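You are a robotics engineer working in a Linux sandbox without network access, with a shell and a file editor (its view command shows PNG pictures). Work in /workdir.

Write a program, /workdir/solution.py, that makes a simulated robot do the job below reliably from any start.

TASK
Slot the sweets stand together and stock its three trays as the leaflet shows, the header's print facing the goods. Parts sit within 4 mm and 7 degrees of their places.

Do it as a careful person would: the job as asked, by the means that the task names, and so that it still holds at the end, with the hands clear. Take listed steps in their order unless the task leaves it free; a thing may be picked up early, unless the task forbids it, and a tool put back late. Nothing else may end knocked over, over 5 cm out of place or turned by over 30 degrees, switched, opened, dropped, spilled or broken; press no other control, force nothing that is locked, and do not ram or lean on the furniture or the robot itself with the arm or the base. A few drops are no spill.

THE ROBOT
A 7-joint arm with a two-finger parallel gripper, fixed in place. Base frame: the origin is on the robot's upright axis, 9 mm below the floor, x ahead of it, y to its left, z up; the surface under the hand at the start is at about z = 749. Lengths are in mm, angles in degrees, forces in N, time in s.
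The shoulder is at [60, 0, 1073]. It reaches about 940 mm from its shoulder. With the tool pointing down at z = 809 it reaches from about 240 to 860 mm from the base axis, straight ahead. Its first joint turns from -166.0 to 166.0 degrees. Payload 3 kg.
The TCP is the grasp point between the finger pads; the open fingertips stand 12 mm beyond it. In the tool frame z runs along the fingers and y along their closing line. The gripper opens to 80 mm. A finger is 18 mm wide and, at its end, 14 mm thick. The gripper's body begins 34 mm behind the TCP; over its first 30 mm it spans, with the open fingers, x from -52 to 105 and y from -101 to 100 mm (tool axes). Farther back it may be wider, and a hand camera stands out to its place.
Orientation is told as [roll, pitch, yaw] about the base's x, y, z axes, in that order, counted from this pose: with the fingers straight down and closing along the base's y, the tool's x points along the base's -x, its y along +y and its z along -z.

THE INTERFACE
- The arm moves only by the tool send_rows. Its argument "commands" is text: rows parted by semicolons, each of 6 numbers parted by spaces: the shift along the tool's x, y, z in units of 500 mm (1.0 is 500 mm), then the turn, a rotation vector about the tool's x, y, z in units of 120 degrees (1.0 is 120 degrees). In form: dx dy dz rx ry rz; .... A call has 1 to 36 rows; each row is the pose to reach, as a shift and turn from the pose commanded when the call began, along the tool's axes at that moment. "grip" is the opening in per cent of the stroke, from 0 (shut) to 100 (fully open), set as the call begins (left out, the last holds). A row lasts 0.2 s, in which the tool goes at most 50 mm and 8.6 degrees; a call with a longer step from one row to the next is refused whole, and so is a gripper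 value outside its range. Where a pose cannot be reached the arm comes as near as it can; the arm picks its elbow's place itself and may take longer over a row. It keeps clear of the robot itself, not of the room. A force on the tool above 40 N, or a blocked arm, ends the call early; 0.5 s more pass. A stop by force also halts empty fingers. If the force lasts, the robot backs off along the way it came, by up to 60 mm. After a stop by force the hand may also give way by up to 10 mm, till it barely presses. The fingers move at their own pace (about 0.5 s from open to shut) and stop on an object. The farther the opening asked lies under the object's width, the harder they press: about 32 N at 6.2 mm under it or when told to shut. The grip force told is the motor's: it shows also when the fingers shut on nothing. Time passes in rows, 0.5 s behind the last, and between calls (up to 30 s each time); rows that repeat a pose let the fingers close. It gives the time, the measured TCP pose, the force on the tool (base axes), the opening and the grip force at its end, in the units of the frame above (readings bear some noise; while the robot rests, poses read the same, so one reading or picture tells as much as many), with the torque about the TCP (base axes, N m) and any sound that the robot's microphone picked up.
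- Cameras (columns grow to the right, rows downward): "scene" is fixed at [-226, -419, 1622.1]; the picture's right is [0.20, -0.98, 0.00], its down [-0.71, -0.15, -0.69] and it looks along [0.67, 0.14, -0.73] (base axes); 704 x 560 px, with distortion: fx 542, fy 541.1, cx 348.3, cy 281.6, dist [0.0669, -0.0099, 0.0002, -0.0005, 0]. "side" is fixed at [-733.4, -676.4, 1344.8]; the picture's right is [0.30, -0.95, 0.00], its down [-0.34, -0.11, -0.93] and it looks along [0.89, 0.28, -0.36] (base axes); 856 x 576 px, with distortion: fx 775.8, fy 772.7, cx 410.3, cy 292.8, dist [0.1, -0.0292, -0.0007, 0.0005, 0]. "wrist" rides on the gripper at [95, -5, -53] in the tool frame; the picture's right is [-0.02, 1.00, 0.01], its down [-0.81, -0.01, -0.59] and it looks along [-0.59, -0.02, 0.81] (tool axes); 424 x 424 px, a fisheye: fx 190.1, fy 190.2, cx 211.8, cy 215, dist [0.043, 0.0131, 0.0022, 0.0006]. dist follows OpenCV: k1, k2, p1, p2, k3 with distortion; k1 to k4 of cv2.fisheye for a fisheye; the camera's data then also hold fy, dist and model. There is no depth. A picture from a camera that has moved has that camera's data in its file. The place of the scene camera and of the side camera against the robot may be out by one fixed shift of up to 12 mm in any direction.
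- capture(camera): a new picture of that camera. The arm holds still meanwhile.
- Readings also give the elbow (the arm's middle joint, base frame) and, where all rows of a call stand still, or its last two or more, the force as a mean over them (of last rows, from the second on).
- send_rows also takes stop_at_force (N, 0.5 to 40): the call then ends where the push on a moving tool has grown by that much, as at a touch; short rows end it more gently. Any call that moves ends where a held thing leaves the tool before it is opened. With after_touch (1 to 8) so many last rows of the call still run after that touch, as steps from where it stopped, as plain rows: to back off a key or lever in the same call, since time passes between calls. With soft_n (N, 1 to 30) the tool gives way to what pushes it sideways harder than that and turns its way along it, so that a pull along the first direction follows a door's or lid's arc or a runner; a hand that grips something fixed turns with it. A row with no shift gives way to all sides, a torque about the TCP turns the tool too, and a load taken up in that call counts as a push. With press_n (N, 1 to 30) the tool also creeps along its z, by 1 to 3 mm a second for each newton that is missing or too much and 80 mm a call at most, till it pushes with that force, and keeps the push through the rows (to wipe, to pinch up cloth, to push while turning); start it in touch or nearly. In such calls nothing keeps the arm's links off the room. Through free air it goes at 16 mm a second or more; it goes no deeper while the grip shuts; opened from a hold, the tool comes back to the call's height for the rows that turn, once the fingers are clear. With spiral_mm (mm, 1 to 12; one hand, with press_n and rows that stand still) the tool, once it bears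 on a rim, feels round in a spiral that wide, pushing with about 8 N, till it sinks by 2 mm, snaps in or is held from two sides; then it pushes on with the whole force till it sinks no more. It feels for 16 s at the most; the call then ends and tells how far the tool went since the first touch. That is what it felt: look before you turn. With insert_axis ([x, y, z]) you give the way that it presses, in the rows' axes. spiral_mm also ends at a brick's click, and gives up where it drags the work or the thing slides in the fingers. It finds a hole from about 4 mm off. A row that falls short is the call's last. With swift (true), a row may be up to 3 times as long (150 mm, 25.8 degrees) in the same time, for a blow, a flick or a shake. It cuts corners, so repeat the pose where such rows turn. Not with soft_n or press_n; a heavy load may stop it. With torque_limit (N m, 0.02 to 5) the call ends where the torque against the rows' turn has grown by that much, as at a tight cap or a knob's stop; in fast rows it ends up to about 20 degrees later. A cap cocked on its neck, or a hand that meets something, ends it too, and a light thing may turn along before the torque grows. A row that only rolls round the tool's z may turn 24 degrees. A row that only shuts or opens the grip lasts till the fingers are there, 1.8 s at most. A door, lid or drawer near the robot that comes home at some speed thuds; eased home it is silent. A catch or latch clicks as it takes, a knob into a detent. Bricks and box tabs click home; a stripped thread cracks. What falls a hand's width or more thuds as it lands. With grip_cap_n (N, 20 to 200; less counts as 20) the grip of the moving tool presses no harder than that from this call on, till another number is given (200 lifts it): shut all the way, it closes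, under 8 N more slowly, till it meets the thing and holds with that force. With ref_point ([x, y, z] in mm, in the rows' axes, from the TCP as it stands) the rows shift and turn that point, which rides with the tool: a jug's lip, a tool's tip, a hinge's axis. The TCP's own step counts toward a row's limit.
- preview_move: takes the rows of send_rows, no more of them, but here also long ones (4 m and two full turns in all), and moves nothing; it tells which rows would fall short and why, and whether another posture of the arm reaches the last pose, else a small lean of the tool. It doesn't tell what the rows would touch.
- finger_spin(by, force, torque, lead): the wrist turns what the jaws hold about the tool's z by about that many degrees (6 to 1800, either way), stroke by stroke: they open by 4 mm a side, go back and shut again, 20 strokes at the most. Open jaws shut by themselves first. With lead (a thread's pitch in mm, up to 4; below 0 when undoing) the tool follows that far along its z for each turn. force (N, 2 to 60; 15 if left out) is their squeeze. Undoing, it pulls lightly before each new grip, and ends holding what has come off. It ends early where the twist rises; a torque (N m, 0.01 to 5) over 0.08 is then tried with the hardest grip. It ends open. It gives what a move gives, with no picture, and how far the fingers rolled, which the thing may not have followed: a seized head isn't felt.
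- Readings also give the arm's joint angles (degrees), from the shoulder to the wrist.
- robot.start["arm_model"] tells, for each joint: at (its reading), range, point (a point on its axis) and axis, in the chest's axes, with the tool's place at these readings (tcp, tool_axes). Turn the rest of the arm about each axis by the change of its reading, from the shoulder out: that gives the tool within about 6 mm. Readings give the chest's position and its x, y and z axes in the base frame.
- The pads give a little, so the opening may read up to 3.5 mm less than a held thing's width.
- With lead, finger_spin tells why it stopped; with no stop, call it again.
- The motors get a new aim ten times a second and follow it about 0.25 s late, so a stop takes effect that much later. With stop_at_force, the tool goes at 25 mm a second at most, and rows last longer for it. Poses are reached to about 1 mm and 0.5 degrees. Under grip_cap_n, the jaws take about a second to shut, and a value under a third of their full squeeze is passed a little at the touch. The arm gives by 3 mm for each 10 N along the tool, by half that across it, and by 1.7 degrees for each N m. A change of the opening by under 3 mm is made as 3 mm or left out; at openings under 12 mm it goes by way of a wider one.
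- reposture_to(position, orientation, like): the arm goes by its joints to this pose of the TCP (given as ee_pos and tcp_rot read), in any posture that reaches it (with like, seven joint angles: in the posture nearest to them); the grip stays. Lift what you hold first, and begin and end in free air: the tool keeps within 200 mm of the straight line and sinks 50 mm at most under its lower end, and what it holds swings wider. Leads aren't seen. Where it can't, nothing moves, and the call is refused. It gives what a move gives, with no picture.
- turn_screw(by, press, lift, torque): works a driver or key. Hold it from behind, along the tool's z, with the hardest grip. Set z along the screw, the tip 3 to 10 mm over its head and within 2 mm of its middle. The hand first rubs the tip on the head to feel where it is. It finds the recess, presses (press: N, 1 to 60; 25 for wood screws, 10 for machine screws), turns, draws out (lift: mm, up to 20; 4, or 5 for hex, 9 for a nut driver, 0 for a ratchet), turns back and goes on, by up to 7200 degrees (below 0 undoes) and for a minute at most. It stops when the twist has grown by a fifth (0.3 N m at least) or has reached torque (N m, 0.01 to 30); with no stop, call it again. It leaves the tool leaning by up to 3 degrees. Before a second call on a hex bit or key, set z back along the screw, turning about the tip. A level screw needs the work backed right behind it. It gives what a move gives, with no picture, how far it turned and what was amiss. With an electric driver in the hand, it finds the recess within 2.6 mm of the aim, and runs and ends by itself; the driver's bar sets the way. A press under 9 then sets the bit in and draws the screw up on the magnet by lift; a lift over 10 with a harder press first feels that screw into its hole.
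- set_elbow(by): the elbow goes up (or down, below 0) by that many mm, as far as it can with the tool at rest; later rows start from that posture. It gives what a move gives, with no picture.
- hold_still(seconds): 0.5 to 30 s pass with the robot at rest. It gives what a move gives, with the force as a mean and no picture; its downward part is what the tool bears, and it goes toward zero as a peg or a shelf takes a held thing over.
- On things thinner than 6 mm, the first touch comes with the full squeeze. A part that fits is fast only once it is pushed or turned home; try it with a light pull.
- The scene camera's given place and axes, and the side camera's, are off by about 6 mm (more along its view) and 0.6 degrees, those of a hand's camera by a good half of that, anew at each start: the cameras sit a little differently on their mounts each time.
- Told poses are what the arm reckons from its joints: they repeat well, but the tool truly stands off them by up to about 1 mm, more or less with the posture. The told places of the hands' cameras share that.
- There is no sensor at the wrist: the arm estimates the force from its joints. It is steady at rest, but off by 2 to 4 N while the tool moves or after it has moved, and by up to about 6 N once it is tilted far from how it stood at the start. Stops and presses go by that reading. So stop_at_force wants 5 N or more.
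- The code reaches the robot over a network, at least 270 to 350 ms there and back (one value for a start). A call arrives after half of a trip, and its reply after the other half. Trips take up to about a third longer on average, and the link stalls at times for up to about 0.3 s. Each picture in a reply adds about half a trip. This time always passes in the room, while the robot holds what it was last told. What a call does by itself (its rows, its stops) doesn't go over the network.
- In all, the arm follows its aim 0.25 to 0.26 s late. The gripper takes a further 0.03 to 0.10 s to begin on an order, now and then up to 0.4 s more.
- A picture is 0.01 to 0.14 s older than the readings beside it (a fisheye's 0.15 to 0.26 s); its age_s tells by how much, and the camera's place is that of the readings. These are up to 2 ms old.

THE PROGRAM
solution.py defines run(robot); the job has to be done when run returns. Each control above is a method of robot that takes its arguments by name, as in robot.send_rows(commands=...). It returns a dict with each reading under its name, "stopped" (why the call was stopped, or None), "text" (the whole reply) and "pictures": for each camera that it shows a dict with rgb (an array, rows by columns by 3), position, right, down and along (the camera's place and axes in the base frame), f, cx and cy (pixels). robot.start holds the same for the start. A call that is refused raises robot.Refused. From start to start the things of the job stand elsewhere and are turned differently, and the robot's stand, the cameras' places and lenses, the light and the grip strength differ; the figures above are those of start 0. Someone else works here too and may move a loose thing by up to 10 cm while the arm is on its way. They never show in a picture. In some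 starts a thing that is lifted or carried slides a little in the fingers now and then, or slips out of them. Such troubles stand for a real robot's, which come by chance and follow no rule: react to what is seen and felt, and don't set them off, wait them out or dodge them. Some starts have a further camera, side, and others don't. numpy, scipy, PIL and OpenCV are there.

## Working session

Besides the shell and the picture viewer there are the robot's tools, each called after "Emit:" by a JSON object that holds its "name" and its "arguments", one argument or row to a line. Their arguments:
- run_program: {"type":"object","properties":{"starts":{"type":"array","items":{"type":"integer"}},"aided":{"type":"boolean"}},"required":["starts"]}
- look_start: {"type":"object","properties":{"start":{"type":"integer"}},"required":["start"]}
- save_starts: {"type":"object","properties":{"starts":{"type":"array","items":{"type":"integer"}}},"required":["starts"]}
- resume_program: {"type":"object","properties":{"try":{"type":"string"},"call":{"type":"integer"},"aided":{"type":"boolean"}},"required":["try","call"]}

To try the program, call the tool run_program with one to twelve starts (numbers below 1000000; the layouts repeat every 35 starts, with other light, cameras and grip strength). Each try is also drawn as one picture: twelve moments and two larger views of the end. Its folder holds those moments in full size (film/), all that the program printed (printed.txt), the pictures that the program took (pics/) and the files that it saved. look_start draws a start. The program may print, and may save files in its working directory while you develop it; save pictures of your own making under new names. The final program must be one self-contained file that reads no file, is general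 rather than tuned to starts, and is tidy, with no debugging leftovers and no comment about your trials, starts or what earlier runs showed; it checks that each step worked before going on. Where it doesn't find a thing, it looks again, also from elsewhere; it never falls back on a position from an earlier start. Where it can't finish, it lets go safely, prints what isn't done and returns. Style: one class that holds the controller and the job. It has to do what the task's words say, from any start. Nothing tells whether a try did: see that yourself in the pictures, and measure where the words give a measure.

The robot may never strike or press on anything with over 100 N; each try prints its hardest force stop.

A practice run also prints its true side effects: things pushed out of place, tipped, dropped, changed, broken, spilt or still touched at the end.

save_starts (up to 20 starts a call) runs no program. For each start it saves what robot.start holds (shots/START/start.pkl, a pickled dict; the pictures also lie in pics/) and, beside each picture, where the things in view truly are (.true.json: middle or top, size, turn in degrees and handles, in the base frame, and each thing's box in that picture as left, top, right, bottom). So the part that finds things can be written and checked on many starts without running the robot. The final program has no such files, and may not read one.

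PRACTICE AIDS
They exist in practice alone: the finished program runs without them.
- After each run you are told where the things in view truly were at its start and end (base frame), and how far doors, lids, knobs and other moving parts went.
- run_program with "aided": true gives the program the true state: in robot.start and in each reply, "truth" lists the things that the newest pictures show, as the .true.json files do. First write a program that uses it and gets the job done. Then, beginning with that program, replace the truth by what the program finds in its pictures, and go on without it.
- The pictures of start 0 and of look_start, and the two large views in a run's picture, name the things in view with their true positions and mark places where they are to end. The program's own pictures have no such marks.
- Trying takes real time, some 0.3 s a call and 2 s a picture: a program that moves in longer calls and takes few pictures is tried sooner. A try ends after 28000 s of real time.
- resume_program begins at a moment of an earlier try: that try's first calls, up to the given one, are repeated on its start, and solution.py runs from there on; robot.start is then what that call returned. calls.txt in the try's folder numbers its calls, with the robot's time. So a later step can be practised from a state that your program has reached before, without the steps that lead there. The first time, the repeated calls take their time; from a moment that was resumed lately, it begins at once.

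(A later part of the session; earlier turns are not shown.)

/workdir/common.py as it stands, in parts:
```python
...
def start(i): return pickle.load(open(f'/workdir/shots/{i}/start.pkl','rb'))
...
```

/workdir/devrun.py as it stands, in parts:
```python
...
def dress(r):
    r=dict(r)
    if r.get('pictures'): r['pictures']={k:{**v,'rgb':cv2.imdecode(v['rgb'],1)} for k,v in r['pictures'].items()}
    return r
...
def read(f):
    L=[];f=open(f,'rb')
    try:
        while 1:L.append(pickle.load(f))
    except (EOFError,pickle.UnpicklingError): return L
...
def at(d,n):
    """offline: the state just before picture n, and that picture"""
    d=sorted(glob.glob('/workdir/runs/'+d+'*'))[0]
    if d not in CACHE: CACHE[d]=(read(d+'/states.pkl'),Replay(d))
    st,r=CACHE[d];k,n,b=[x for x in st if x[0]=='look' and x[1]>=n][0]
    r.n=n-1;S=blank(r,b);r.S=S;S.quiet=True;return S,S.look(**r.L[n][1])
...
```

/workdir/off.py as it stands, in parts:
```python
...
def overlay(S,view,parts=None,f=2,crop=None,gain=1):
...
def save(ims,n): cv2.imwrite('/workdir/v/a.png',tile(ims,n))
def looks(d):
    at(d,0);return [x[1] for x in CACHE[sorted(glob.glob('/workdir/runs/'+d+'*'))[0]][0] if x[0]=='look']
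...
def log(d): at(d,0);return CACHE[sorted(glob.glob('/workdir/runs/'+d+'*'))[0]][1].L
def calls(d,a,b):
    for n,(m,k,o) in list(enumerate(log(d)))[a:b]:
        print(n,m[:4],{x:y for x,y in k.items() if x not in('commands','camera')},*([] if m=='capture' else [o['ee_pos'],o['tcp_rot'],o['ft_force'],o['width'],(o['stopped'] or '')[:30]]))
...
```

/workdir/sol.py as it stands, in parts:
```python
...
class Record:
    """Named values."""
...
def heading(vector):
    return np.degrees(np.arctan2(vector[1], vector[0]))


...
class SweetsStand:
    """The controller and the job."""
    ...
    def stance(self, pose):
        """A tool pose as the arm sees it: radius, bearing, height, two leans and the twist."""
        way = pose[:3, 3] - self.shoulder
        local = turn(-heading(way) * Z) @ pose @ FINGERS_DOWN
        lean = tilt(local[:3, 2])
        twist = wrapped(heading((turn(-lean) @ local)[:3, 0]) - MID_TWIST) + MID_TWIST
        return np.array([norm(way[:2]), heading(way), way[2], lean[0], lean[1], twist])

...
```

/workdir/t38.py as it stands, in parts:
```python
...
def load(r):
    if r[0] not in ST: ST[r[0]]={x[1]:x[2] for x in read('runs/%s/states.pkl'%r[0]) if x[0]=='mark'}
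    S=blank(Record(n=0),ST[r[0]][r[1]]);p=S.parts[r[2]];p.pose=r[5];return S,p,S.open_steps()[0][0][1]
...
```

View /workdir/v/a.png

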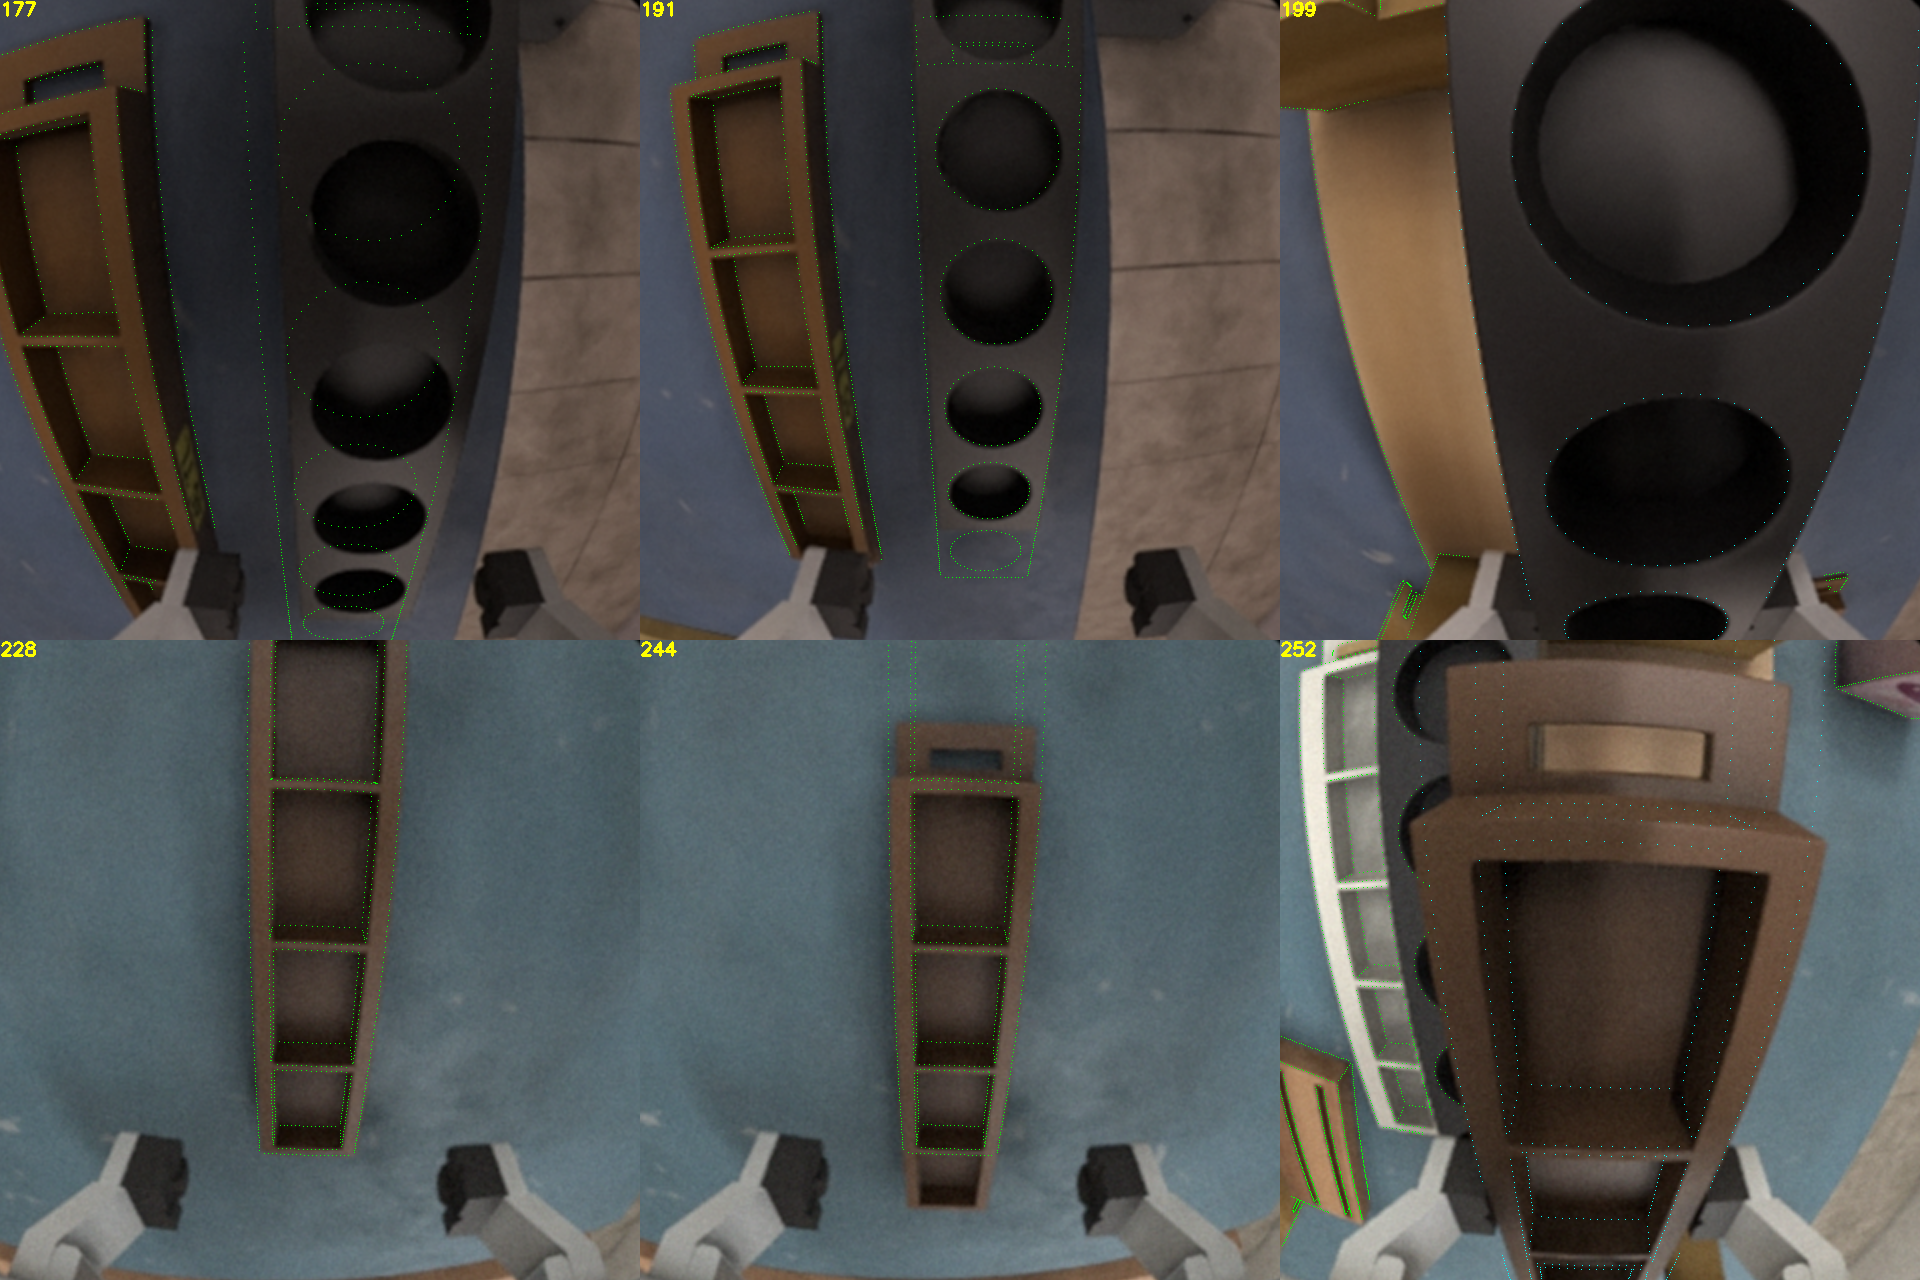

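```bash
cd /workdir; for n in 256 261; do echo "#### $n"; cut -c1-220 runs/063_start$n/out.txt | uniq | head -50; done; grep -h "moved round\|^GONE" runs/0[2-6]*/out.txt runs/0[2-6]*/printed.txt 2>/dev/null | sed 's/\[[-0-9., ]*\]//g; s/ [0-9]*$//' | sort | uniq -c | sort -rn | head -30
```

```text
#### 256
   sheet 0.96
   print -0.77 0.0
== surveyed @40 t=115 cpu=47
   effort 2014
   draw [ 20. -32.   0.   0.   0.   0.] 56
   plan side board cost 17.2 open 12/10 rise 0.0 [19.7, 0.0, 90.7, 0.0, -20.0, 0.0] [822.0, 79.0, -245.0, 17.0, -11.0, 57.0]
   width 5.6 5.9 20.9
FOUND True []
   plan mint pack cost 5.1 open 17/10 rise 0.0 [0.0, 0.0, 43.3, 0.0, 0.0, -90.0] [778.0, 53.0, -298.0, -0.0, 0.0, 10.0]
   width 21.4 20.8 20.7
  !68 [-1.3, 0.3, -0.9] ['stopped in row 14: F']
ASIDE mint pack True
== side board @70 t=193 cpu=58
   plan side board cost 12.6 open 6/10 rise 0.0 [19.7, 0.0, 82.8, 0.0, -20.0, 0.0] [796.0, 77.0, -253.0, 17.0, -10.0, 59.0]
   width 5.6 5.9 20.9
   gate [0 0] [0. 0.] True [ 0.5  0.4 -4. ] 7.9
   off [ 1.   0.4  4.8  0.3 -0.5 -0. ] [-3.8, -3.1, 15.4]
   SLID 88 [-0.1, -0.0, -0.4, 0.0, -3.0, -0.1]
   ends [ 9.9 -0.6]
   press [ 563.   46. -285.   -0.    0.    3.] [0.5 0.9 1.4] [-2.3, 0.4, 11.0]
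   sits side board [0.75 0.87] [0.9 0.1 5.3] [ 1.6 -3.6]
Setback: the side board does not sit right
FOUND True []
== side board @111 t=284 cpu=67
   plan side board cost 11.8 open 18/10 rise 0.0 [75.9, 0.0, 169.5, 0.0, 0.0, 0.0] [699.0, 46.0, -158.0, 2.0, -4.0, 3.0]
   width 5.9 5.9 20.8
   SLID 121 [0.0, 0.3, -2.2, 0.1, -6.2, -0.0]
Setback: the stand has moved
GONE [('base', [405.0, 536.0])] 131
FOUND True []
   SLID 134 [0.8, 0.1, -5.5, 0.1, -11.6, -0.0]
  !135 [0.8, 0.8, 1.0] ['out of reach, approached as far as the arm can: row 2 (row 2: the arm is stretched; short by 5.0 mm and 5.0 degrees)']
  !136 [1.9, 1.6, 0.0] ['out of reach, approached as far as the arm can: row 1 (row 1: the arm is stretched; short by 4.0 mm and 1.0 degrees)']
  !137 [2.5, 3.2, 2.0] ['out of reach, approached as far as the arm can: row 1 (row 1: the arm is stretched; short by 4.0 mm and 1.0 degrees)']
Setback: something is in the place of the side board
  !139 [-0.5, 1.8, -0.9] ['stopped in row 5: the held thing left the tool']
Setback: the side board slipped out
  !140 [0.2, 2.3, -2.2] ['out of reach, approached as far as the arm can: row 7 (row 7: the arm is stretched; short by 5.0 mm and 0.0 degrees)']
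GONE [('base', [440.0, 576.0])] 149
GONE [('base', [440.0, 576.0])] 167
GONE [('base', [440.0, 576.0])] 185
Setback: cannot find the stand
   slotted []
FOUND True []
   fallen []
GONE [('base', [440.0, 576.0])] 233
   slotted []
FOUND True []
   fallen []
GONE [('base', [534.0, 591.0])] 271
#### 261
  !17 [-1.8, -1.9, 1.5] ["out of reach, approached as far as the arm can: row 6 (row 6: the arm would meet the robot's body; short by 26.0 mm and 3.0 degrees)"]
UNWIND [144.2, -10.6, -23.2, 123.6, -4.5, 66.4, 3.4]
Setback: it found no way there; nothing moved
  !20 [-1.5, 0.7, -1.0] ["out of reach, approached as far as the arm can: row 3 (row 3: the arm would meet the robot's body; short by 28.0 mm and 2.0 degrees)"]
UNWIND [156.0, -12.9, -30.6, 108.5, -6.5, 82.9, 5.3]
Setback: it found no way there; nothing moved
  !23 [-2.3, -1.3, 1.0] ["out of reach, approached as far as the arm can: row 2 (row 2: the arm would meet the robot's body; short by 11.0 mm and 1.0 degrees)"]
UNWIND [159.1, -13.7, -32.9, 108.9, -7.6, 82.6, 6.4]
Setback: it found no way there; nothing moved
  !26 [1.1, -0.1, 0.1] ["out of reach, approached as far as the arm can: row 2 (row 2: the arm would meet the robot's body; short by 12.0 mm and 1.0 degrees)"]
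UNWIND [159.2, -13.3, -33.1, 108.5, -7.2, 82.8, 5.8]
Setback: it found no way there; nothing moved
  !29 [-0.8, -0.3, 0.2] ["out of reach, approached as far as the arm can: row 2 (row 2: the arm would meet the robot's body; short by 11.0 mm and 1.0 degrees)"]
UNWIND [162.2, -13.9, -35.5, 108.6, -8.0, 82.9, 6.7]
Setback: it found no way there; nothing moved
  !32 [-0.6, -1.3, 0.5] ["out of reach, approached as far as the arm can: row 2 (row 2: the arm would meet the robot's body; short by 12.0 mm and 1.0 degrees)"]
UNWIND [162.2, -13.9, -35.4, 108.7, -8.0, 82.8, 6.7]
Setback: it found no way there; nothing moved
  !35 [-0.8, -0.7, 1.2] ["out of reach, approached as far as the arm can: row 2 (row 2: the arm would meet the robot's body; short by 12.0 mm and 1.0 degrees)"]
UNWIND [162.1, -14.1, -35.2, 109.0, -8.5, 82.5, 7.0]
Setback: it found no way there; nothing moved
  !38 [-0.8, 0.0, 0.9] ["out of reach, approached as far as the arm can: row 2 (row 2: the arm would meet the robot's body; short by 11.0 mm and 1.0 degrees)"]
UNWIND [162.2, -13.7, -35.2, 108.4, -7.8, 83.0, 6.3]
Setback: it found no way there; nothing moved
  !41 [-1.1, -0.4, 1.0] ["out of reach, approached as far as the arm can: row 2 (row 2: the arm would meet the robot's body; short by 12.0 mm and 1.0 degrees)"]
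UNWIND [162.2, -13.7, -35.3, 108.4, -7.8, 83.0, 6.3]
Setback: it found no way there; nothing moved
  !44 [-1.1, -0.2, 1.0] ["out of reach, approached as far as the arm can: row 2 (row 2: the arm would meet the robot's body; short by 12.0 mm and 1.0 degrees)"]
UNWIND [162.2, -13.7, -35.3, 108.4, -7.8, 83.0, 6.3]
Setback: it found no way there; nothing moved
Not done: everything
== END @47 t=84 cpu=2
     55 GONE [('base', )]
     16 GONE [('rack', )]
     15 Setback: things have moved round the header
     11 Setback: things have moved round the side board
      8 GONE [('brown tray', )]
      8 GONE [('black tray', )]
      6 Setback: things have moved round the mint pack
      6 GONE [('rose pack', )]
      5 Setback: things have moved round the white tray
      5 Setback: things have moved round the brown tray
      5 Setback: things have moved round the black tray
      5 GONE [('white tray', )]
      3 GONE [('side board', )]
      3 GONE [('base', ), ('cherry pack', )]
      2 GONE [('peanut tube', )]
      2 GONE [('header', )]
      2 GONE [('base', ), ('raisin tube', )]
      2 GONE [('base', ), ('pistachio pack', ), ('pistachio pack', )]
      1 sol.Setback: things have moved round the brown tray
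      1 Setback: things have moved round the rose pack
      1 Setback: things have moved round the peanut tube
      1 GONE [('mint pack', )]
      1 GONE [('mint pack', ), ('rose pack', ), ('hazelnut tube', ), ('rose pack', )]
      1 GONE [('lemon pack', ), ('pistachio pack', ), ('hazelnut tube', )]
      1 GONE [('hazelnut tube', )]
      1 GONE [('cherry pack', )]
      1 GONE [('base', ), ('rose pack', )]
      1 GONE [('base', ), ('rose pack', ), ('mint pack', )]
      1 GONE [('base', ), ('rose pack', ), ('lemon pack', ), ('peanut tube', ), ('black tray', ), ('hazelnut tube', ), ('cherry pack', ), ('brown tray', ), ('cherry pack', )]
      1 GONE [('base', ), ('rose pack', ), ('cherry pack', )]
```

```bash
cd /workdir && cat > t43.py <<'E'
from off import *
d='063_start261'
L=log(d);st=dress(L[0][2])
S=SweetsStand(Record(start=st));print(S.middle,heading(S.middle-S.shoulder),S.stance(S.tool),S.shoulder,st['joint angles'],st['chest axes'])
print({k:v for k,v in st['pictures']['scene'].items() if k!='rgb'})
print([(t['name'],round(heading(np.array(t['centre'])-S.shoulder))) for t in st['truth']])
calls(d,1,20)
ims=[cv2.resize(st['pictures']['scene']['rgb'][...,::-1],(424,424))]+[overlay(*at(d,n),f=1) for n in looks(d)[:5]]
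save(ims,3)
import glob
out=[]
for f in sorted(glob.glob('shots/*/start.pkl'))+sorted(glob.glob('runs/0[56][723]_*/log.pkl')):
    s=pickle.load(open(f,'rb'))
    if isinstance(s,tuple): s=s[2]
    if 'scene' not in s['pictures']: continue
    S=SweetsStand(Record(start=s));out.append((f.split('/')[1][-3:],round(heading(S.middle-S.shoulder)),round(S.stance(S.tool)[1]),round(norm((S.middle-S.shoulder)[:2]))))
print(sorted(out,key=lambda o:o[1]))
E
python3 t43.py
```

```text
[193.68430866 468.57467011 742.        ] 74.06202159492896 [524.2327918   55.90070552  -1.9         -0.           0.
 -55.90070552] [  59.9    0.1 1073. ] [55.7, -3.9, 0.2, 123.2, 0.0, 60.7, 55.9] [[1.0, -0.0001, 0.0], [0.0001, 1.0, 0.0], [0.0, 0.0, 1.0]]
{'position': array([-532.5,  669.3, 1474.7]), 'right': array([-0.2664, -0.9639,  0.    ]), 'down': array([-0.672 ,  0.1857, -0.7169]), 'along': array([ 0.691 , -0.191 , -0.6972]), 'f': 541.1, 'cx': 371.9, 'cy': 267.2, 'fy': 540.7, 'dist': array([ 0.0194, -0.0153, -0.0001,  0.0004,  0.    ]), 'model': 'radial', 'age_s': 0.103}
[('side board', 83), ('side board', 83), ('white stand tray', 93), ('mint gum pack', 16), ('mint gum pack', 55), ('lemon drop pack', 18), ('cherry drop pack', 34), ('cherry drop pack', 9), ('black stand tray', 80), ('hazelnut tube', 37), ('peanut tube', 46), ('raisin tube', 25), ('peanut tube', 26), ('hazelnut tube', 45), ('brown stand tray', 103), ('rose delight pack', 58)]
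1 send {'grip': 100.0} [353.7, 434.2, 1071.1] [0.0, 0.0, 0.0] [0.0, 0.0, 0.0] 80.1 
2 send {} [532.3, 162.8, 1112.1] [-0.1, 0.0, 19.0] [-1.4, 1.7, 0.1] 80.1 
3 send {} [532.2, 163.0, 1112.0] [-0.2, 0.0, 18.9] [-1.3, 1.6, 0.0] 80.1 
4 capt {}
5 send {} [436.8, 328.5, 1112.2] [0.0, 0.0, 41.2] [-0.6, -2.8, 0.5] 80.1 
6 send {} [436.8, 328.5, 1112.3] [0.0, 0.0, 41.4] [-1.2, -2.7, 0.4] 80.1 
7 capt {}
8 send {} [286.8, 446.2, 1112.3] [-0.1, 0.0, 62.8] [0.4, 1.0, 0.6] 80.1 
9 send {} [287.1, 446.1, 1112.3] [-0.1, 0.0, 62.8] [0.3, 0.9, 0.7] 80.1 
10 capt {}
11 send {} [102.5, 496.6, 1112.2] [0.1, -0.3, 85.1] [1.8, -0.2, 0.6] 80.1 
12 send {} [103.6, 498.4, 1112.4] [0.2, 0.2, 85.0] [1.0, -1.5, -1.0] 80.1 
13 capt {}
14 send {} [-87.3, 477.3, 1111.1] [-0.4, -0.1, 107.4] [1.6, -0.8, -0.6] 80.1 
15 send {} [-86.4, 478.3, 1111.7] [0.3, 0.1, 106.8] [0.2, -1.4, -0.5] 80.1 
16 capt {}
17 send {} [-187.6, 434.3, 1111.0] [0.0, 0.1, 119.8] [-1.8, -1.9, 1.5] 80.1 
18 send {} [-187.3, 434.4, 1222.3] [0.1, 0.1, 119.7] [-1.3, 0.1, -1.4] 80.1 
19 send {'grip': 100.0} [-187.3, 434.4, 1222.2] [0.1, 0.1, 119.7] [-1.2, 0.1, -1.5] 80.1 
[('3', -52, -29, 536), ('248', -41, -1, 597), ('140', -36, -56, 813), ('35', -31, -37, 463), ('245', -31, -20, 457), ('105', -30, -59, 588), ('70', -26, -68, 571), ('0', -25, -9, 587), ('5', -7, 30, 482), ('247', -7, 19, 393), ('251', -6, 16, 464), ('2', -2, 0, 437), ('22', -2, -10, 396), ('263', 3, 44, 481), ('33', 4, 34, 485), ('8', 4, -29, 503), ('228', 4, 12, 474), ('253', 4, 35, 659), ('246', 5, -31, 594), ('250', 7, -16, 323), ('6', 8, 45, 497), ('18', 9, -28, 420), ('25', 12, -2, 497), ('243', 14, -30, 432), ('241', 15, 17, 615), ('1', 16, 54, 532), ('31', 16, 26, 587), ('36', 16, -18, 468), ('21', 18, 39, 526), ('23', 18, -3, 433), ('252', 18, 52, 516), ('220',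 21, 46, 653), ('10', 23, 38, 677), ('7', 23, 32, 439), ('29', 24, 72, 615), ('227', 24, 65, 621), ('17', 27, 21, 580), ('255', 29, 24, 582), ('262', 30, 47, 625), ('234', 33, 14, 627), ('259', 33, 12, 528), ('24', 34, 10, 576), ('257', 35, -7, 521), ('12', 37, 6, 581), ('224', 38, -4, 459), ('260', 38, 21, 699), ('14', 39, 18, 510), ('222', 41, 25, 527), ('223', 41, 88, 581), ('249', 41, 47, 546), ('15', 42, 73, 714), ('30', 42, 44, 559), ('240', 42, 38, 572), ('225', 44, 39, 538), ('9', 46, 74, 524), ('229', 46, 30, 584), ('13', 50, 64, 540), ('26', 50, 20, 510), ('258', 51, 66, 446), ('27', 52, 86, 659), ('28', 52, 97, 690), ('19', 53, 33, 520), ('244', 53, 21, 609), ('254', 53, 84, 600), ('32', 54, 84, 514), ('242', 54, 99, 517), ('4', 55, 14, 441), ('11', 58, 9, 605), ('230', 58, 72, 563), ('16', 59, 68, 515), ('256', 59, 4, 586), ('20', 60, 81, 570), ('221', 60, 25, 649), ('34', 64, 60, 698), ('226', 64, 18, 492), ('261', 74, 56, 487)]
```

View /workdir/v/a.png

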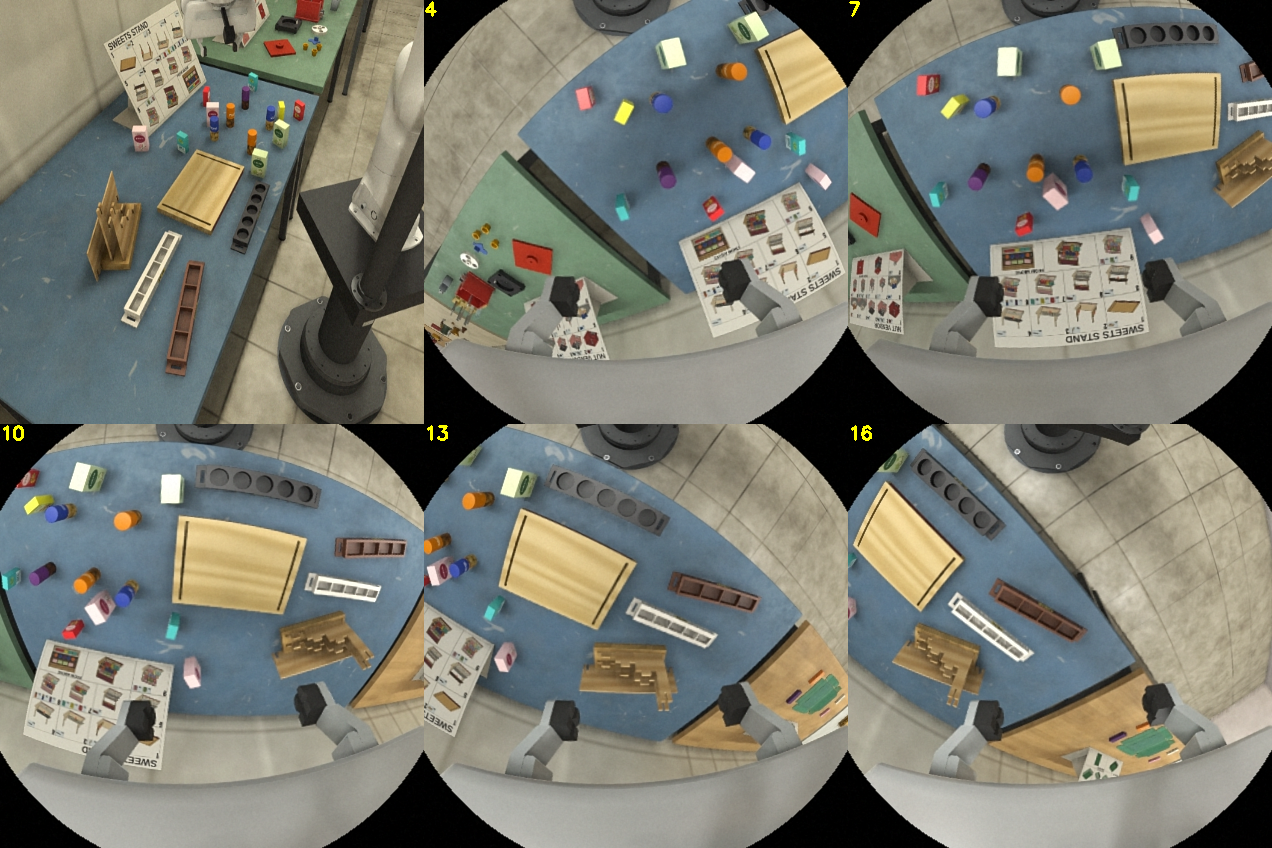

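```bash
cd /workdir && cat > t43.py <<'E'
from off import *
out=[]
for f in sorted(glob.glob('shots/*/start.pkl'))+sorted(glob.glob('runs/0[2356][0-9]_*/log.pkl')):
    s=pickle.load(open(f,'rb'))
    if isinstance(s,tuple): s=s[2]
    if 'scene' not in s.get('pictures',{}) or not s.get('truth'): continue
    S=SweetsStand(Record(start=s));b=[round(heading(np.array(t['centre'])-S.shoulder)) for t in s['truth']]
    out.append((f.split('/')[1][9:],min(b),max(b)))
out=sorted(set(out));print(len(out));print(sorted(out,key=lambda o:o[1])[:6],sorted(out,key=lambda o:-o[2])[:12])
E
python3 t43.py; grep -l "meet the robot" runs/*/out.txt | head -20; grep -h "meet the robot" runs/0[2-6]*/out.txt | grep -v "^  ![1-4][0-9] " | cut -c1-200 | head
```

```text
70
[('178', -94, 4), ('213', -94, 4), ('248', -94, 4), ('3', -94, 4), ('175', -80, 6), ('210', -80, 6)] [('16', 9, 103), ('226', 9, 103), ('261', 9, 103), ('20', 6, 99), ('242', 2, 95), ('32', 2, 95), ('184', 3, 93), ('186', 7, 93), ('219', 3, 93), ('221', 7, 93), ('254', 3, 93), ('256', 7, 93)]
runs/021_start14/out.txt
runs/063_start261/out.txt
  !288 [0.5, -0.1, -0.4] ["out of reach, approached as far as the arm can: row 5 (row 5: the arm would meet the robot's body; short by 10.0 mm and 1.0 degrees)"]
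  !289 [-0.1, 1.1, 0.8] ["out of reach, approached as far as the arm can: row 2 (row 2: the arm would meet the robot's body; short by 9.0 mm and 0.0 degrees)"]
  !297 [1.4, -0.8, -0.6] ["out of reach, approached as far as the arm can: row 4 (row 4: the arm would meet the robot's body; short by 5.0 mm and 2.0 degrees)"]
  !298 [1.0, 1.4, 0.7] ["out of reach, approached as far as the arm can: row 1 (row 1: the arm would meet the robot's body; short by 14.0 mm and 0.0 degrees)"]
  !299 [0.4, -0.2, 1.6] ["out of reach, approached as far as the arm can: row 2 (row 2: the arm would meet the robot's body; short by 6.0 mm and 0.0 degrees)"]
  !306 [0.2, 1.3, 0.8] ["out of reach, approached as far as the arm can: row 2 (row 2: the arm would meet the robot's body; short by 10.0 mm and 4.0 degrees)"]
  !307 [0.2, 1.2, 0.9] ["out of reach, approached as far as the arm can: row 1 (row 1: the arm would meet the robot's body; short by 13.0 mm and 0.0 degrees)"]
  !308 [0.2, 1.1, 1.0] ["out of reach, approached as far as the arm can: row 1 (row 1: the arm would meet the robot's body; short by 4.0 mm and 0.0 degrees)"]
  !311 [1.1, 0.7, -0.2] ["out of reach, approached as far as the arm can: row 13 (row 13: the arm would meet the robot's body; short by 1.0 mm and 5.0 degrees)"]
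  !312 [1.1, 0.8, -0.3] ["out of reach, approached as far as the arm can: row 1 (row 1: the arm would meet the robot's body; short by 14.0 mm and 0.0 degrees)"]
```

```bash
cd /workdir && for f in $(grep -l "side board does not sit right" runs/0[3-6]*/out.txt); do echo "## $f"; grep -B9 -A12 -m1 "side board does not sit right" $f | grep -v "^FOUND\|^==" | cut -c1-150; done | head -120; echo; for f in runs/0{57,62,63}_*/out.txt; do echo -n "${f:14:3}:$(grep -m1 'width 5' $f | awk '{print $4}') "; done
```

```text
## runs/030_start213/out.txt
   effort 28
   plan side board cost 12.7 open 12/10 rise 0.0 [76.3, 0.0, 170.4, 0.0, 0.0, 0.0] [688.0, -5.0, -164.0, -0.0, 0.0, 59.0]
   width 5.6 5.9 41.0
   gate [0 0] [0. 0.] True [-1.5 -1.3 -4.6] 5.1
   off [-3.  -1.3  0.8 -0.4  0.6 -0.2] [0.8, 1.4, 0.4]
  !63 [0.9, -0.9, 0.8] ['stopped in row 13: F']
   press 2.6 [ 544.  -25. -283.   -0.    0.  167.] [1.2 0.2 8.9] [0.9, -0.9, 0.8]
   sits side board [0.65 0.93] [-0.7  0.3  4.3] [2.  3.4]
Setback: the side board does not sit right
   plan side board cost 7.6 open 18/10 rise 0.0 [19.8, 0.0, 83.2, 0.0, -20.0, 0.0] [466.0, -23.0, -249.0, 3.0, 16.0, 163.0]
   width 5.6 5.9 41.1
   gate [0 0] [0. 0.] True [-0.6 -0.4 -4.8] 6.4
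  !99 [-0.2, -0.2, 1.7] ['stopped in row 5: F']
   off [-0.9 -0.9  3.8 -0.4  0.2 -0.3] [-0.2, -0.2, 1.7]
   SLID 100 [-0.8, 0.0, -2.0, -0.0, 3.4, 0.1]
   ends [ 0.4 11.8]
   press 2.6 [ 556.  -26. -283.   -0.    0.  166.] [ 0.5 -0.5 -0.8] [-1.7, 0.4, 9.3]
   sits side board [0.97 0.73] [-0.5 -0.1 -0. ] [ 1.2 -0. ]
## runs/041_start5/out.txt
   effort 29
   plan side board cost 12.7 open 11/10 rise 0.0 [74.3, 0.0, 165.9, 0.0, 0.0, 0.0] [723.0, 32.0, -166.0, -0.0, 0.0, 40.0]
   width 5.9 5.8 26.0
   gate [0 0] [0. 0.] True [-0.2 -0.3 -4.7] 6.7
   off [-0.6 -0.1  0.9  0.2  0.2 -0.4] [-5.6, -0.9, 10.4]
  !64 [-0.7, -0.4, 0.9] ['stopped in row 12: F']
   press [ 553.   16. -282.   -0.    0.   -1.] [0.3 0.5 9.9] [-0.7, -0.4, 0.9]
   sits side board [0.67 0.87] [-0.6  0.   4.9] [1.8 3.5]
Setback: the side board does not sit right
   plan side board cost 8.3 open 18/10 rise 0.0 [19.3, 0.0, 81.0, 0.0, -20.0, 0.0] [481.0, 19.0, -248.0, 4.0, 16.0, 160.0]
   width 5.6 5.8 26.1
   gate [0 0] [0. 0.] True [ 0.6 -0.4 -4.9] 5.4
   off [ 0.7 -0.9  3.2 -0.2 -0.1 -0.3] [-6.2, -0.2, 17.9]
   SLID 100 [-0.0, 0.3, 0.0, 0.1, 3.5, 0.2]
   ends [ 0.  10.8]
  !107 [0.1, -0.8, 0.3] ['stopped in row 13: F']
   press [ 570.   15. -282.   -0.    0.   -3.] [0.1 0.4 9.2] [0.1, -0.8, 0.3]
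   sits side board [0.97 0.86] [ 0.3 -0.3 -0. ] [ 0.2 -0. ]
## runs/062_start247/out.txt
   width 5.3 5.6 26.1
   gate [0 0] [0. 0.] True [-1.4  0.5 -5. ] 6.2
   off [-1.1  0.5  3.   0.4  0.1  0.3] [-8.9, 1.7, 19.1]
   SLID 112 [-0.3, 0.5, -0.8, 0.0, 4.1, 0.0]
   ends [-0.3 11.5]
  !118 [-0.3, -0.9, 0.7] ['stopped in row 12: F']
   press [ 453.  -21. -283.   -0.    0.  180.] [0.4 0.5 8.3] [-0.3, -0.9, 0.7]
   sits side board [0.99 0.86] [-0.4  0.4  0. ] [-0.2 -0. ]
   sits side board [0.67 0.89] [-0.9  0.1  4.7] [-1.6  2.9]
Setback: the side board does not sit right
   plan side board cost 7.9 open 18/10 rise 0.0 [18.7, 0.0, 78.6, 0.0, -20.0, 0.0] [370.0, -21.0, -250.0, 1.0, 17.0, 181.0]
   width 5.3 5.6 25.6
   gate [0 0] [0. 0.] True [-1.6  0.2 -5.4] 4.0
   off [-1.   0.2  1.3  0.   0.5  0.1] [-6.1, 0.2, 15.7]
   press [ 464.  -21. -283.   -0.    0.  182.] [ 0.1 -0.3 -0.4] [-5.2, 2.2, 17.1]
   sits side board [0.98 0.81] [-0.3  0.1  0. ] [-1.5  0. ]
   sits side board [1.   0.88] [-0.7  0.1  0. ] [-0. -0.]
   leant 2.1
   plan side board cost 9.7 open 18/10 rise 0.0 [18.7, 0.0, 78.6, 0.0, -20.0, 0.0] [434.0, 10.0, -254.0, 11.0, 17.0, 151.0]
   width 5.3 5.6 25.7
## runs/063_start256/out.txt
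   plan side board cost 12.6 open 6/10 rise 0.0 [19.7, 0.0, 82.8, 0.0, -20.0, 0.0] [796.0, 77.0, -253.0, 17.0, -10.0, 59.0]
   width 5.6 5.9 20.9
   gate [0 0] [0. 0.] True [ 0.5  0.4 -4. ] 7.9
   off [ 1.   0.4  4.8  0.3 -0.5 -0. ] [-3.8, -3.1, 15.4]
   SLID 88 [-0.1, -0.0, -0.4, 0.0, -3.0, -0.1]
   ends [ 9.9 -0.6]
   press [ 563.   46. -285.   -0.    0.    3.] [0.5 0.9 1.4] [-2.3, 0.4, 11.0]
   sits side board [0.75 0.87] [0.9 0.1 5.3] [ 1.6 -3.6]
Setback: the side board does not sit right
   plan side board cost 11.8 open 18/10 rise 0.0 [75.9, 0.0, 169.5, 0.0, 0.0, 0.0] [699.0, 46.0, -158.0, 2.0, -4.0, 3.0]
   width 5.9 5.9 20.8
   SLID 121 [0.0, 0.3, -2.2, 0.1, -6.2, -0.0]
Setback: the stand has moved
GONE [('base', [405.0, 536.0])] 131
   SLID 134 [0.8, 0.1, -5.5, 0.1, -11.6, -0.0]
  !135 [0.8, 0.8, 1.0] ['out of reach, approached as far as the arm can: row 2 (row 2: the arm is stretched; short by 5.0 mm and 5.0 degrees)']
  !136 [1.9, 1.6, 0.0] ['out of reach, approached as far as the arm can: row 1 (row 1: the arm is stretched; short by 4.0 mm and 1.0 degrees)']
  !137 [2.5, 3.2, 2.0] ['out of reach, approached as far as the arm can: row 1 (row 1: the arm is stretched; short by 4.0 mm and 1.0 degrees)']
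## runs/063_start259/out.txt
   gate [0 0] [-0.3  0.5] False [1.6 1.5 1.7] stop
   SLID 133 [0.1, 0.1, 1.1, 0.0, 5.0, 0.0]
   gate [0 0] [ 0. -1.] False [ 1.   0.3 -3.3] 5.7
   gate [0 0] [0.4 1. ] True [ 2.   1.1 -4. ] 6.5
   off [2.7 1.  0.7 0.4 0.3 0.1] [4.8, -0.2, 10.1]
  !144 [-1.2, -1.2, 5.0] ['stopped in row 11: F']
   press [ 503.   48. -275.   -0.    0.  -38.] [-0.3  1.2 13. ] [-1.2, -1.2, 5.0]
   sits side board [0.62 0.89] [-11.8   0.    7.6] [-1.7  4.5]
   sits side board [0.98 0.85] [-0.2 -0.   0. ] [-0.1 -0. ]
Setback: the side board does not sit right
   plan side board cost 12.1 open 18/10 rise 0.0 [74.2, 0.0, 165.7, 0.0, 0.0, 0.0] [615.0, 41.0, -159.0, 1.0, 5.0, -31.0]
   width 5.6 5.8 36.3
   SLID 171 [0.0, 0.4, 0.7, 0.1, -7.1, -0.0]
Setback: the stand has moved
GONE [('base', [459.0, 268.0])] 181
   gate [0 0] [0. 0.] True [ 0.2  0.5 -5.1] 5.0
   off [ 0.5  0.2  1.3 -0.4  0.1 -0. ] [-0.2, -2.0, 11.8]
   press [ 511.   47. -275.   -0.    0.  -33.] [-0.1  0.9  1.4] [-3.7, -4.7, 13.1]
   sits side board [0.97 0.8 ] [-0.1  0.6  0. ] [ 0. -0.]

220:38.8 221:42.9 222:39.1 223:26.8 224:19.7 225:30.9 226:23.7 227:26.2 228:26.7 229:30.2 240:22.0 241:38.0 242:17.5 243: 244:29.6 245:32.6 246:25.3 247:26.3 248:43.2 249:17.4 250:21.9 251:42.9 252:20.5 253:17.7 254:42.2 255:28.1 256:20.9 257:41.7 258:26.7 259:35.8 260:25.2 261: 262:22.8 263:41.0 
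```

```bash
cd /workdir; cat > t43.py <<'E'
from off import *
import re
for f in sorted(glob.glob('runs/0[56][723]_*/out.txt')):
    t=open(f).read()
    for m in re.finditer(r'!(\d+) .*passed its limit',t):
        d=f.split('/')[1];n=int(m[1]);print('##',d,n)
        for k,(me,a,o) in list(enumerate(log(d)))[n-2:n+2]:
            if me=='send_rows': print(k,{x:y for x,y in a.items() if x!='commands'},a['commands'].count(';')+1,(np.array(a['commands'].split(';')[-1].split(),float)*500).round(1)[:3],o['t'],o['ee_pos'],o['ft_force'],o['ft_torque'],o['width'],o['finger_force'],re.findall('stopped in row \d+',o['text']))
E
python3 t43.py; grep -h "   press\|   ends" runs/06[23]*/out.txt | cut -c1-110 | head -80
```

```text
## 062_start243 87
85 {} 7 [ 1.2 -0.8 65.9] 225.5 [525.4, 207.5, 828.3] [-2.0, 1.0, -0.6] [-0.24, -0.24, 0.03] 35.3 0.1 []
86 {'grip': 0.0} 5 [-0. -0.  0.] 227.5 [525.4, 207.5, 828.3] [-2.2, 0.9, -0.6] [-0.24, -0.25, 0.03] 0.0 22.8 []
87 {'stop_at_force': 25} 13 [-1.   0.3 35.6] 230.7 [527.4, 208.0, 798.6] [-1.6, 0.0, 0.2] [-0.09, -0.23, 0.03] 0.0 0.1 ['stopped in row 12']
88 {} 12 [  1.2   0.5 -30.1] 233.9 [526.0, 208.1, 828.6] [-1.1, 0.9, -0.9] [-0.08, -0.19, 0.1] 0.0 0.1 []
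## 062_start246 105
103 {} 3 [ 0.4 -0.1 18.1] 278.4 [544.8, 62.3, 827.0] [0.0, 3.0, -0.2] [-0.13, 0.07, -0.01] 15.7 0.0 []
104 {'grip': 0.0} 5 [0. 0. 0.] 280.4 [544.8, 62.3, 827.0] [-0.1, 3.0, 0.0] [-0.13, 0.06, -0.01] 0.0 19.2 []
105 {'stop_at_force': 25} 13 [-0.2 -0.1 35.7] 283.7 [545.0, 61.9, 797.3] [0.8, 1.8, -0.3] [-0.2, 0.1, 0.08] 0.0 19.3 ['stopped in row 12']
106 {} 11 [ -0.2   0.2 -30. ] 286.7 [545.2, 61.4, 827.0] [-1.3, 2.1, -2.0] [-0.09, -0.08, -0.02] 0.0 0.1 []
## 062_start250 390
388 {} 6 [ -0.2   0.1 -25. ] 855.0 [598.6, -250.6, 820.1] [-0.6, 2.1, -1.5] [-0.17, -0.12, -0.09] 32.8 22.0 []
389 {} 22 [  92.8  331.3 -127.2] 860.2 [504.2, 79.6, 947.7] [0.6, 2.7, -0.6] [-0.21, 0.12, 0.0] 32.8 22.2 []
390 {} 6 [ 0.1 -0.2 55.1] 862.2 [512.6, 81.6, 917.3] [-1.0, 1.3, -2.0] [-0.11, -0.03, -0.08] 32.8 21.7 ['stopped in row 6']
391 {} 8 [ -0.5  -3.4 -24.8] 864.6 [512.2, 81.8, 941.7] [-1.2, 1.1, -2.0] [-0.05, -0.09, -0.1] 32.8 22.3 []
## 063_start254 138
136 {'grip': 0.0} 5 [-0.  0. -0.] 340.7 [267.8, 542.9, 826.7] [0.2, -1.5, 1.3] [0.14, 0.05, 0.06] 0.0 29.6 []
137 {'stop_at_force': 25} 13 [ 0.4  0.1 33.7] 344.2 [267.2, 543.3, 797.3] [-0.2, -2.8, 10.2] [0.12, 0.1, 0.11] 0.0 28.9 []
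138 {} 11 [  0.1  -0.6 -29.7] 345.4 [267.4, 542.7, 797.5] [2.4, -0.7, 2.2] [0.07, 0.18, 0.06] 0.0 0.1 ['stopped in row 3']
139 {} 12 [ -96.6  -24.  -239. ] 348.7 [366.3, 557.8, 1037.0] [-1.6, -1.9, 1.4] [0.32, -0.03, 0.16] 0.0 0.1 []
   press [ 409.   46. -269.   -0.    0.  -49.] [ 0.8  1.  -0.6] [-3.5, -3.0, 17.6]
   press [ 607.   61. -269.   -0.    0.  -64.] [0.  0.7 0.2] [-1.2, -3.4, 12.9]
   ends [-0.3 10.3]
   press [ 521.    4. -275.   -0.    0.   -5.] [0.7 0.4 0.4] [-5.2, 2.4, 21.3]
   ends [-0.6 11.4]
   press [ 592.   28. -276.   -0.    0.  -29.] [0.5 1.2 1.1] [-5.1, -1.6, 19.4]
   press [ 401.   55. -285.   -0.    0.  -25.] [-0.1  0.4 -0.2] [-2.9, -3.6, 16.7]
   press [ 549.   79. -284.   -0.    0.  -49.] [-0.  -0.   0.7] [-3.2, -7.8, 15.8]
   press [ 511.   24. -274.   -0.    0.   -0.] [ 1.3 -0.  -0.1] [-1.6, 0.0, 0.2]
   press [ 513.   -3. -275.   -0.    0.   -4.] [ 0.1 -0.2  0.4] [-8.0, 1.5, 15.1]
   press [ 428.   50. -286.   -0.    0.   -9.] [-0.1 -0.   0.8] [-5.0, -4.7, 21.1]
   press [ 513.   76. -286.   -0.    0.  -36.] [-0.3  0.7  0.8] [-0.4, -4.3, 16.6]
   press [ 492.  -36. -271.   -0.    0.  -10.] [-0.   0.4  0.5] [-3.1, 4.0, 15.3]
   press [ 580.  -13. -271.   -0.    0.  -34.] [1.1 0.1 0.1] [-4.1, 2.5, 11.8]
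   press [ 489.    7. -276.   -0.    0.  -10.] [-0.2 -0.2  0. ] [0.8, 1.8, -0.3]
   press [ 572.   31. -276.   -0.    0.  -34.] [0.6 0.7 0.4] [-4.7, 1.7, 12.0]
   press [ 506.    6. -283.   -0.    0.  153.] [ 0.9  0.5 -0.5] [-5.4, 3.3, 14.4]
   ends [-0.3 11.5]
   press [ 453.  -21. -283.   -0.    0.  180.] [0.4 0.5 8.3] [-0.3, -0.9, 0.7]
   press [ 464.  -21. -283.   -0.    0.  182.] [ 0.1 -0.3 -0.4] [-5.2, 2.2, 17.1]
   press [ 542.  -25. -284.   -0.    0.    2.] [ 0.1 -0.2  0.5] [-4.4, 2.6, 15.8]
   press [ 541.  -51. -285.   -0.    0.   -2.] [-0.1 -0.1  0.7] [-3.7, 6.0, 18.4]
   press [ 461.   52. -270.   -0.    0.  -44.] [ 0.2  1.  -0.1] [-6.4, -2.2, 16.9]
   press [ 654.   67. -271.   -0.    0.  -29.] [-0.3  1.1  0.3] [-1.1, -2.7, 13.0]
   press [ 409.  -12. -281.   -0.    0.   12.] [ 0.3 -0.2 -0.3] [-3.6, 2.6, 14.6]
   press [ 422.   21. -281.   -0.    0.  -21.] [ 1.   0.2 -0.1] [-0.4, 2.4, 2.1]
   press [ 561.   17. -276.   -0.    0.    4.] [ 0.6  0.9 -0. ] [-3.2, -1.3, 14.1]
   press [ 566.   -7. -277.   -0.    0.   -3.] [ 0.9 -0.3  0.5] [-2.5, 0.5, 13.3]
   press [ 406.   12. -272.   -0.    0.   -7.] [ 0.8 -0.3  0.1] [-3.1, 1.3, 11.6]
   press [ 489.   40. -272.   -0.    0.  -35.] [0.1 0.7 0.3] [-3.4, 1.0, 11.4]
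   press [ 589.   21. -280.   -0.    0.    2.] [0.8 0.3 1.1] [-7.0, -0.9, 10.9]
   press [ 584.   -3. -279.   -0.    0.   -4.] [ 0.3 -0.1  0.1] [-4.6, 1.4, 7.8]
   press [ 439.   46. -276.   -0.    0.  -23.] [ 0.5  0.4 -0.1] [1.3, 0.1, 9.4]
   press [ 581.   69. -276.   -0.    0.  -46.] [-0.2  0.6  0.3] [-0.2, -2.8, 10.2]
   ends [-0.3 10.7]
   press [ 468.   15. -283.   -0.    0.  -11.] [ 0.1  0.7 -0. ] [-2.5, -0.7, 11.6]
   press [ 556.   39. -283.   -0.    0.  -35.] [0.5 1.3 0.7] [-1.7, -1.8, 11.9]
   ends [ 9.9 -0.6]
   press [ 563.   46. -285.   -0.    0.    3.] [0.5 0.9 1.4] [-2.3, 0.4, 11.0]
   ends [ 0.1 12.1]
   press [ 580.   53. -273.   -0.    0.   -1.] [0.6 0.6 0.1] [0.7, -1.9, 7.9]
   press [ 564.   30. -273.   -0.    0.    7.] [-0.4 -0.2  0.4] [-2.8, -1.7, 9.4]
   press [ 527.   36. -277.   -0.    0.   47.] [0.3 0.2 0. ] [0.0, -1.5, 10.0]
   press [ 390.   60. -277.   -0.    0.   24.] [0.4 0.1 0.5] [-2.4, -0.8, 11.7]
   press [ 404.   21. -274.   -0.    0.  -11.] [0.1 0.2 0.3] [-5.1, -1.0, 14.6]
   press [ 503.   48. -275.   -0.    0.  -38.] [-0.3  1.2 13. ] [-1.2, -1.2, 5.0]
   press [ 511.   47. -275.   -0.    0.  -33.] [-0.1  0.9  1.4] [-3.7, -4.7, 13.1]
   press [ 511.   32. -288.   -0.    0.   -3.] [ 0.6 -0.3 -0.1] [-2.9, -0.8, 10.0]
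   press [ 571.   55. -288.   -0.    0.  -27.] [ 0.1  1.  -0.1] [-1.1, -2.9, 9.0]
   press [ 496.   22. -287.   -0.    0.    4.] [-0.   0.3  0.5] [-5.9, -3.4, 13.1]
   press [ 533.   48. -287.   -0.    0.  -22.] [-0.1  0.8  0.9] [-4.4, -4.9, 10.8]
   press [ 505.   27. -284.   -0.    0.  169.] [ 0.1 -0.1  0.3] [-2.5, 2.7, 10.0]
   press [ 515.    1. -284.   -0.    0.  195.] [ 0.2 -0.7  0.5] [-3.5, 2.6, 10.4]/workdir/t43.py:8: SyntaxWarning: invalid escape sequence '\d'
  if me=='send_rows': print(k,{x:y for x,y in a.items() if x!='commands'},a['commands'].count(';')+1,(np.array(a['commands'].split(';')[-1].split(),float)*500).round(1)[:3],o['t'],o['ee_pos'],o['ft_force'],o['ft_torque'],o['width'],o['finger_force'],re.findall('stopped in row \d+',o['text']))
```

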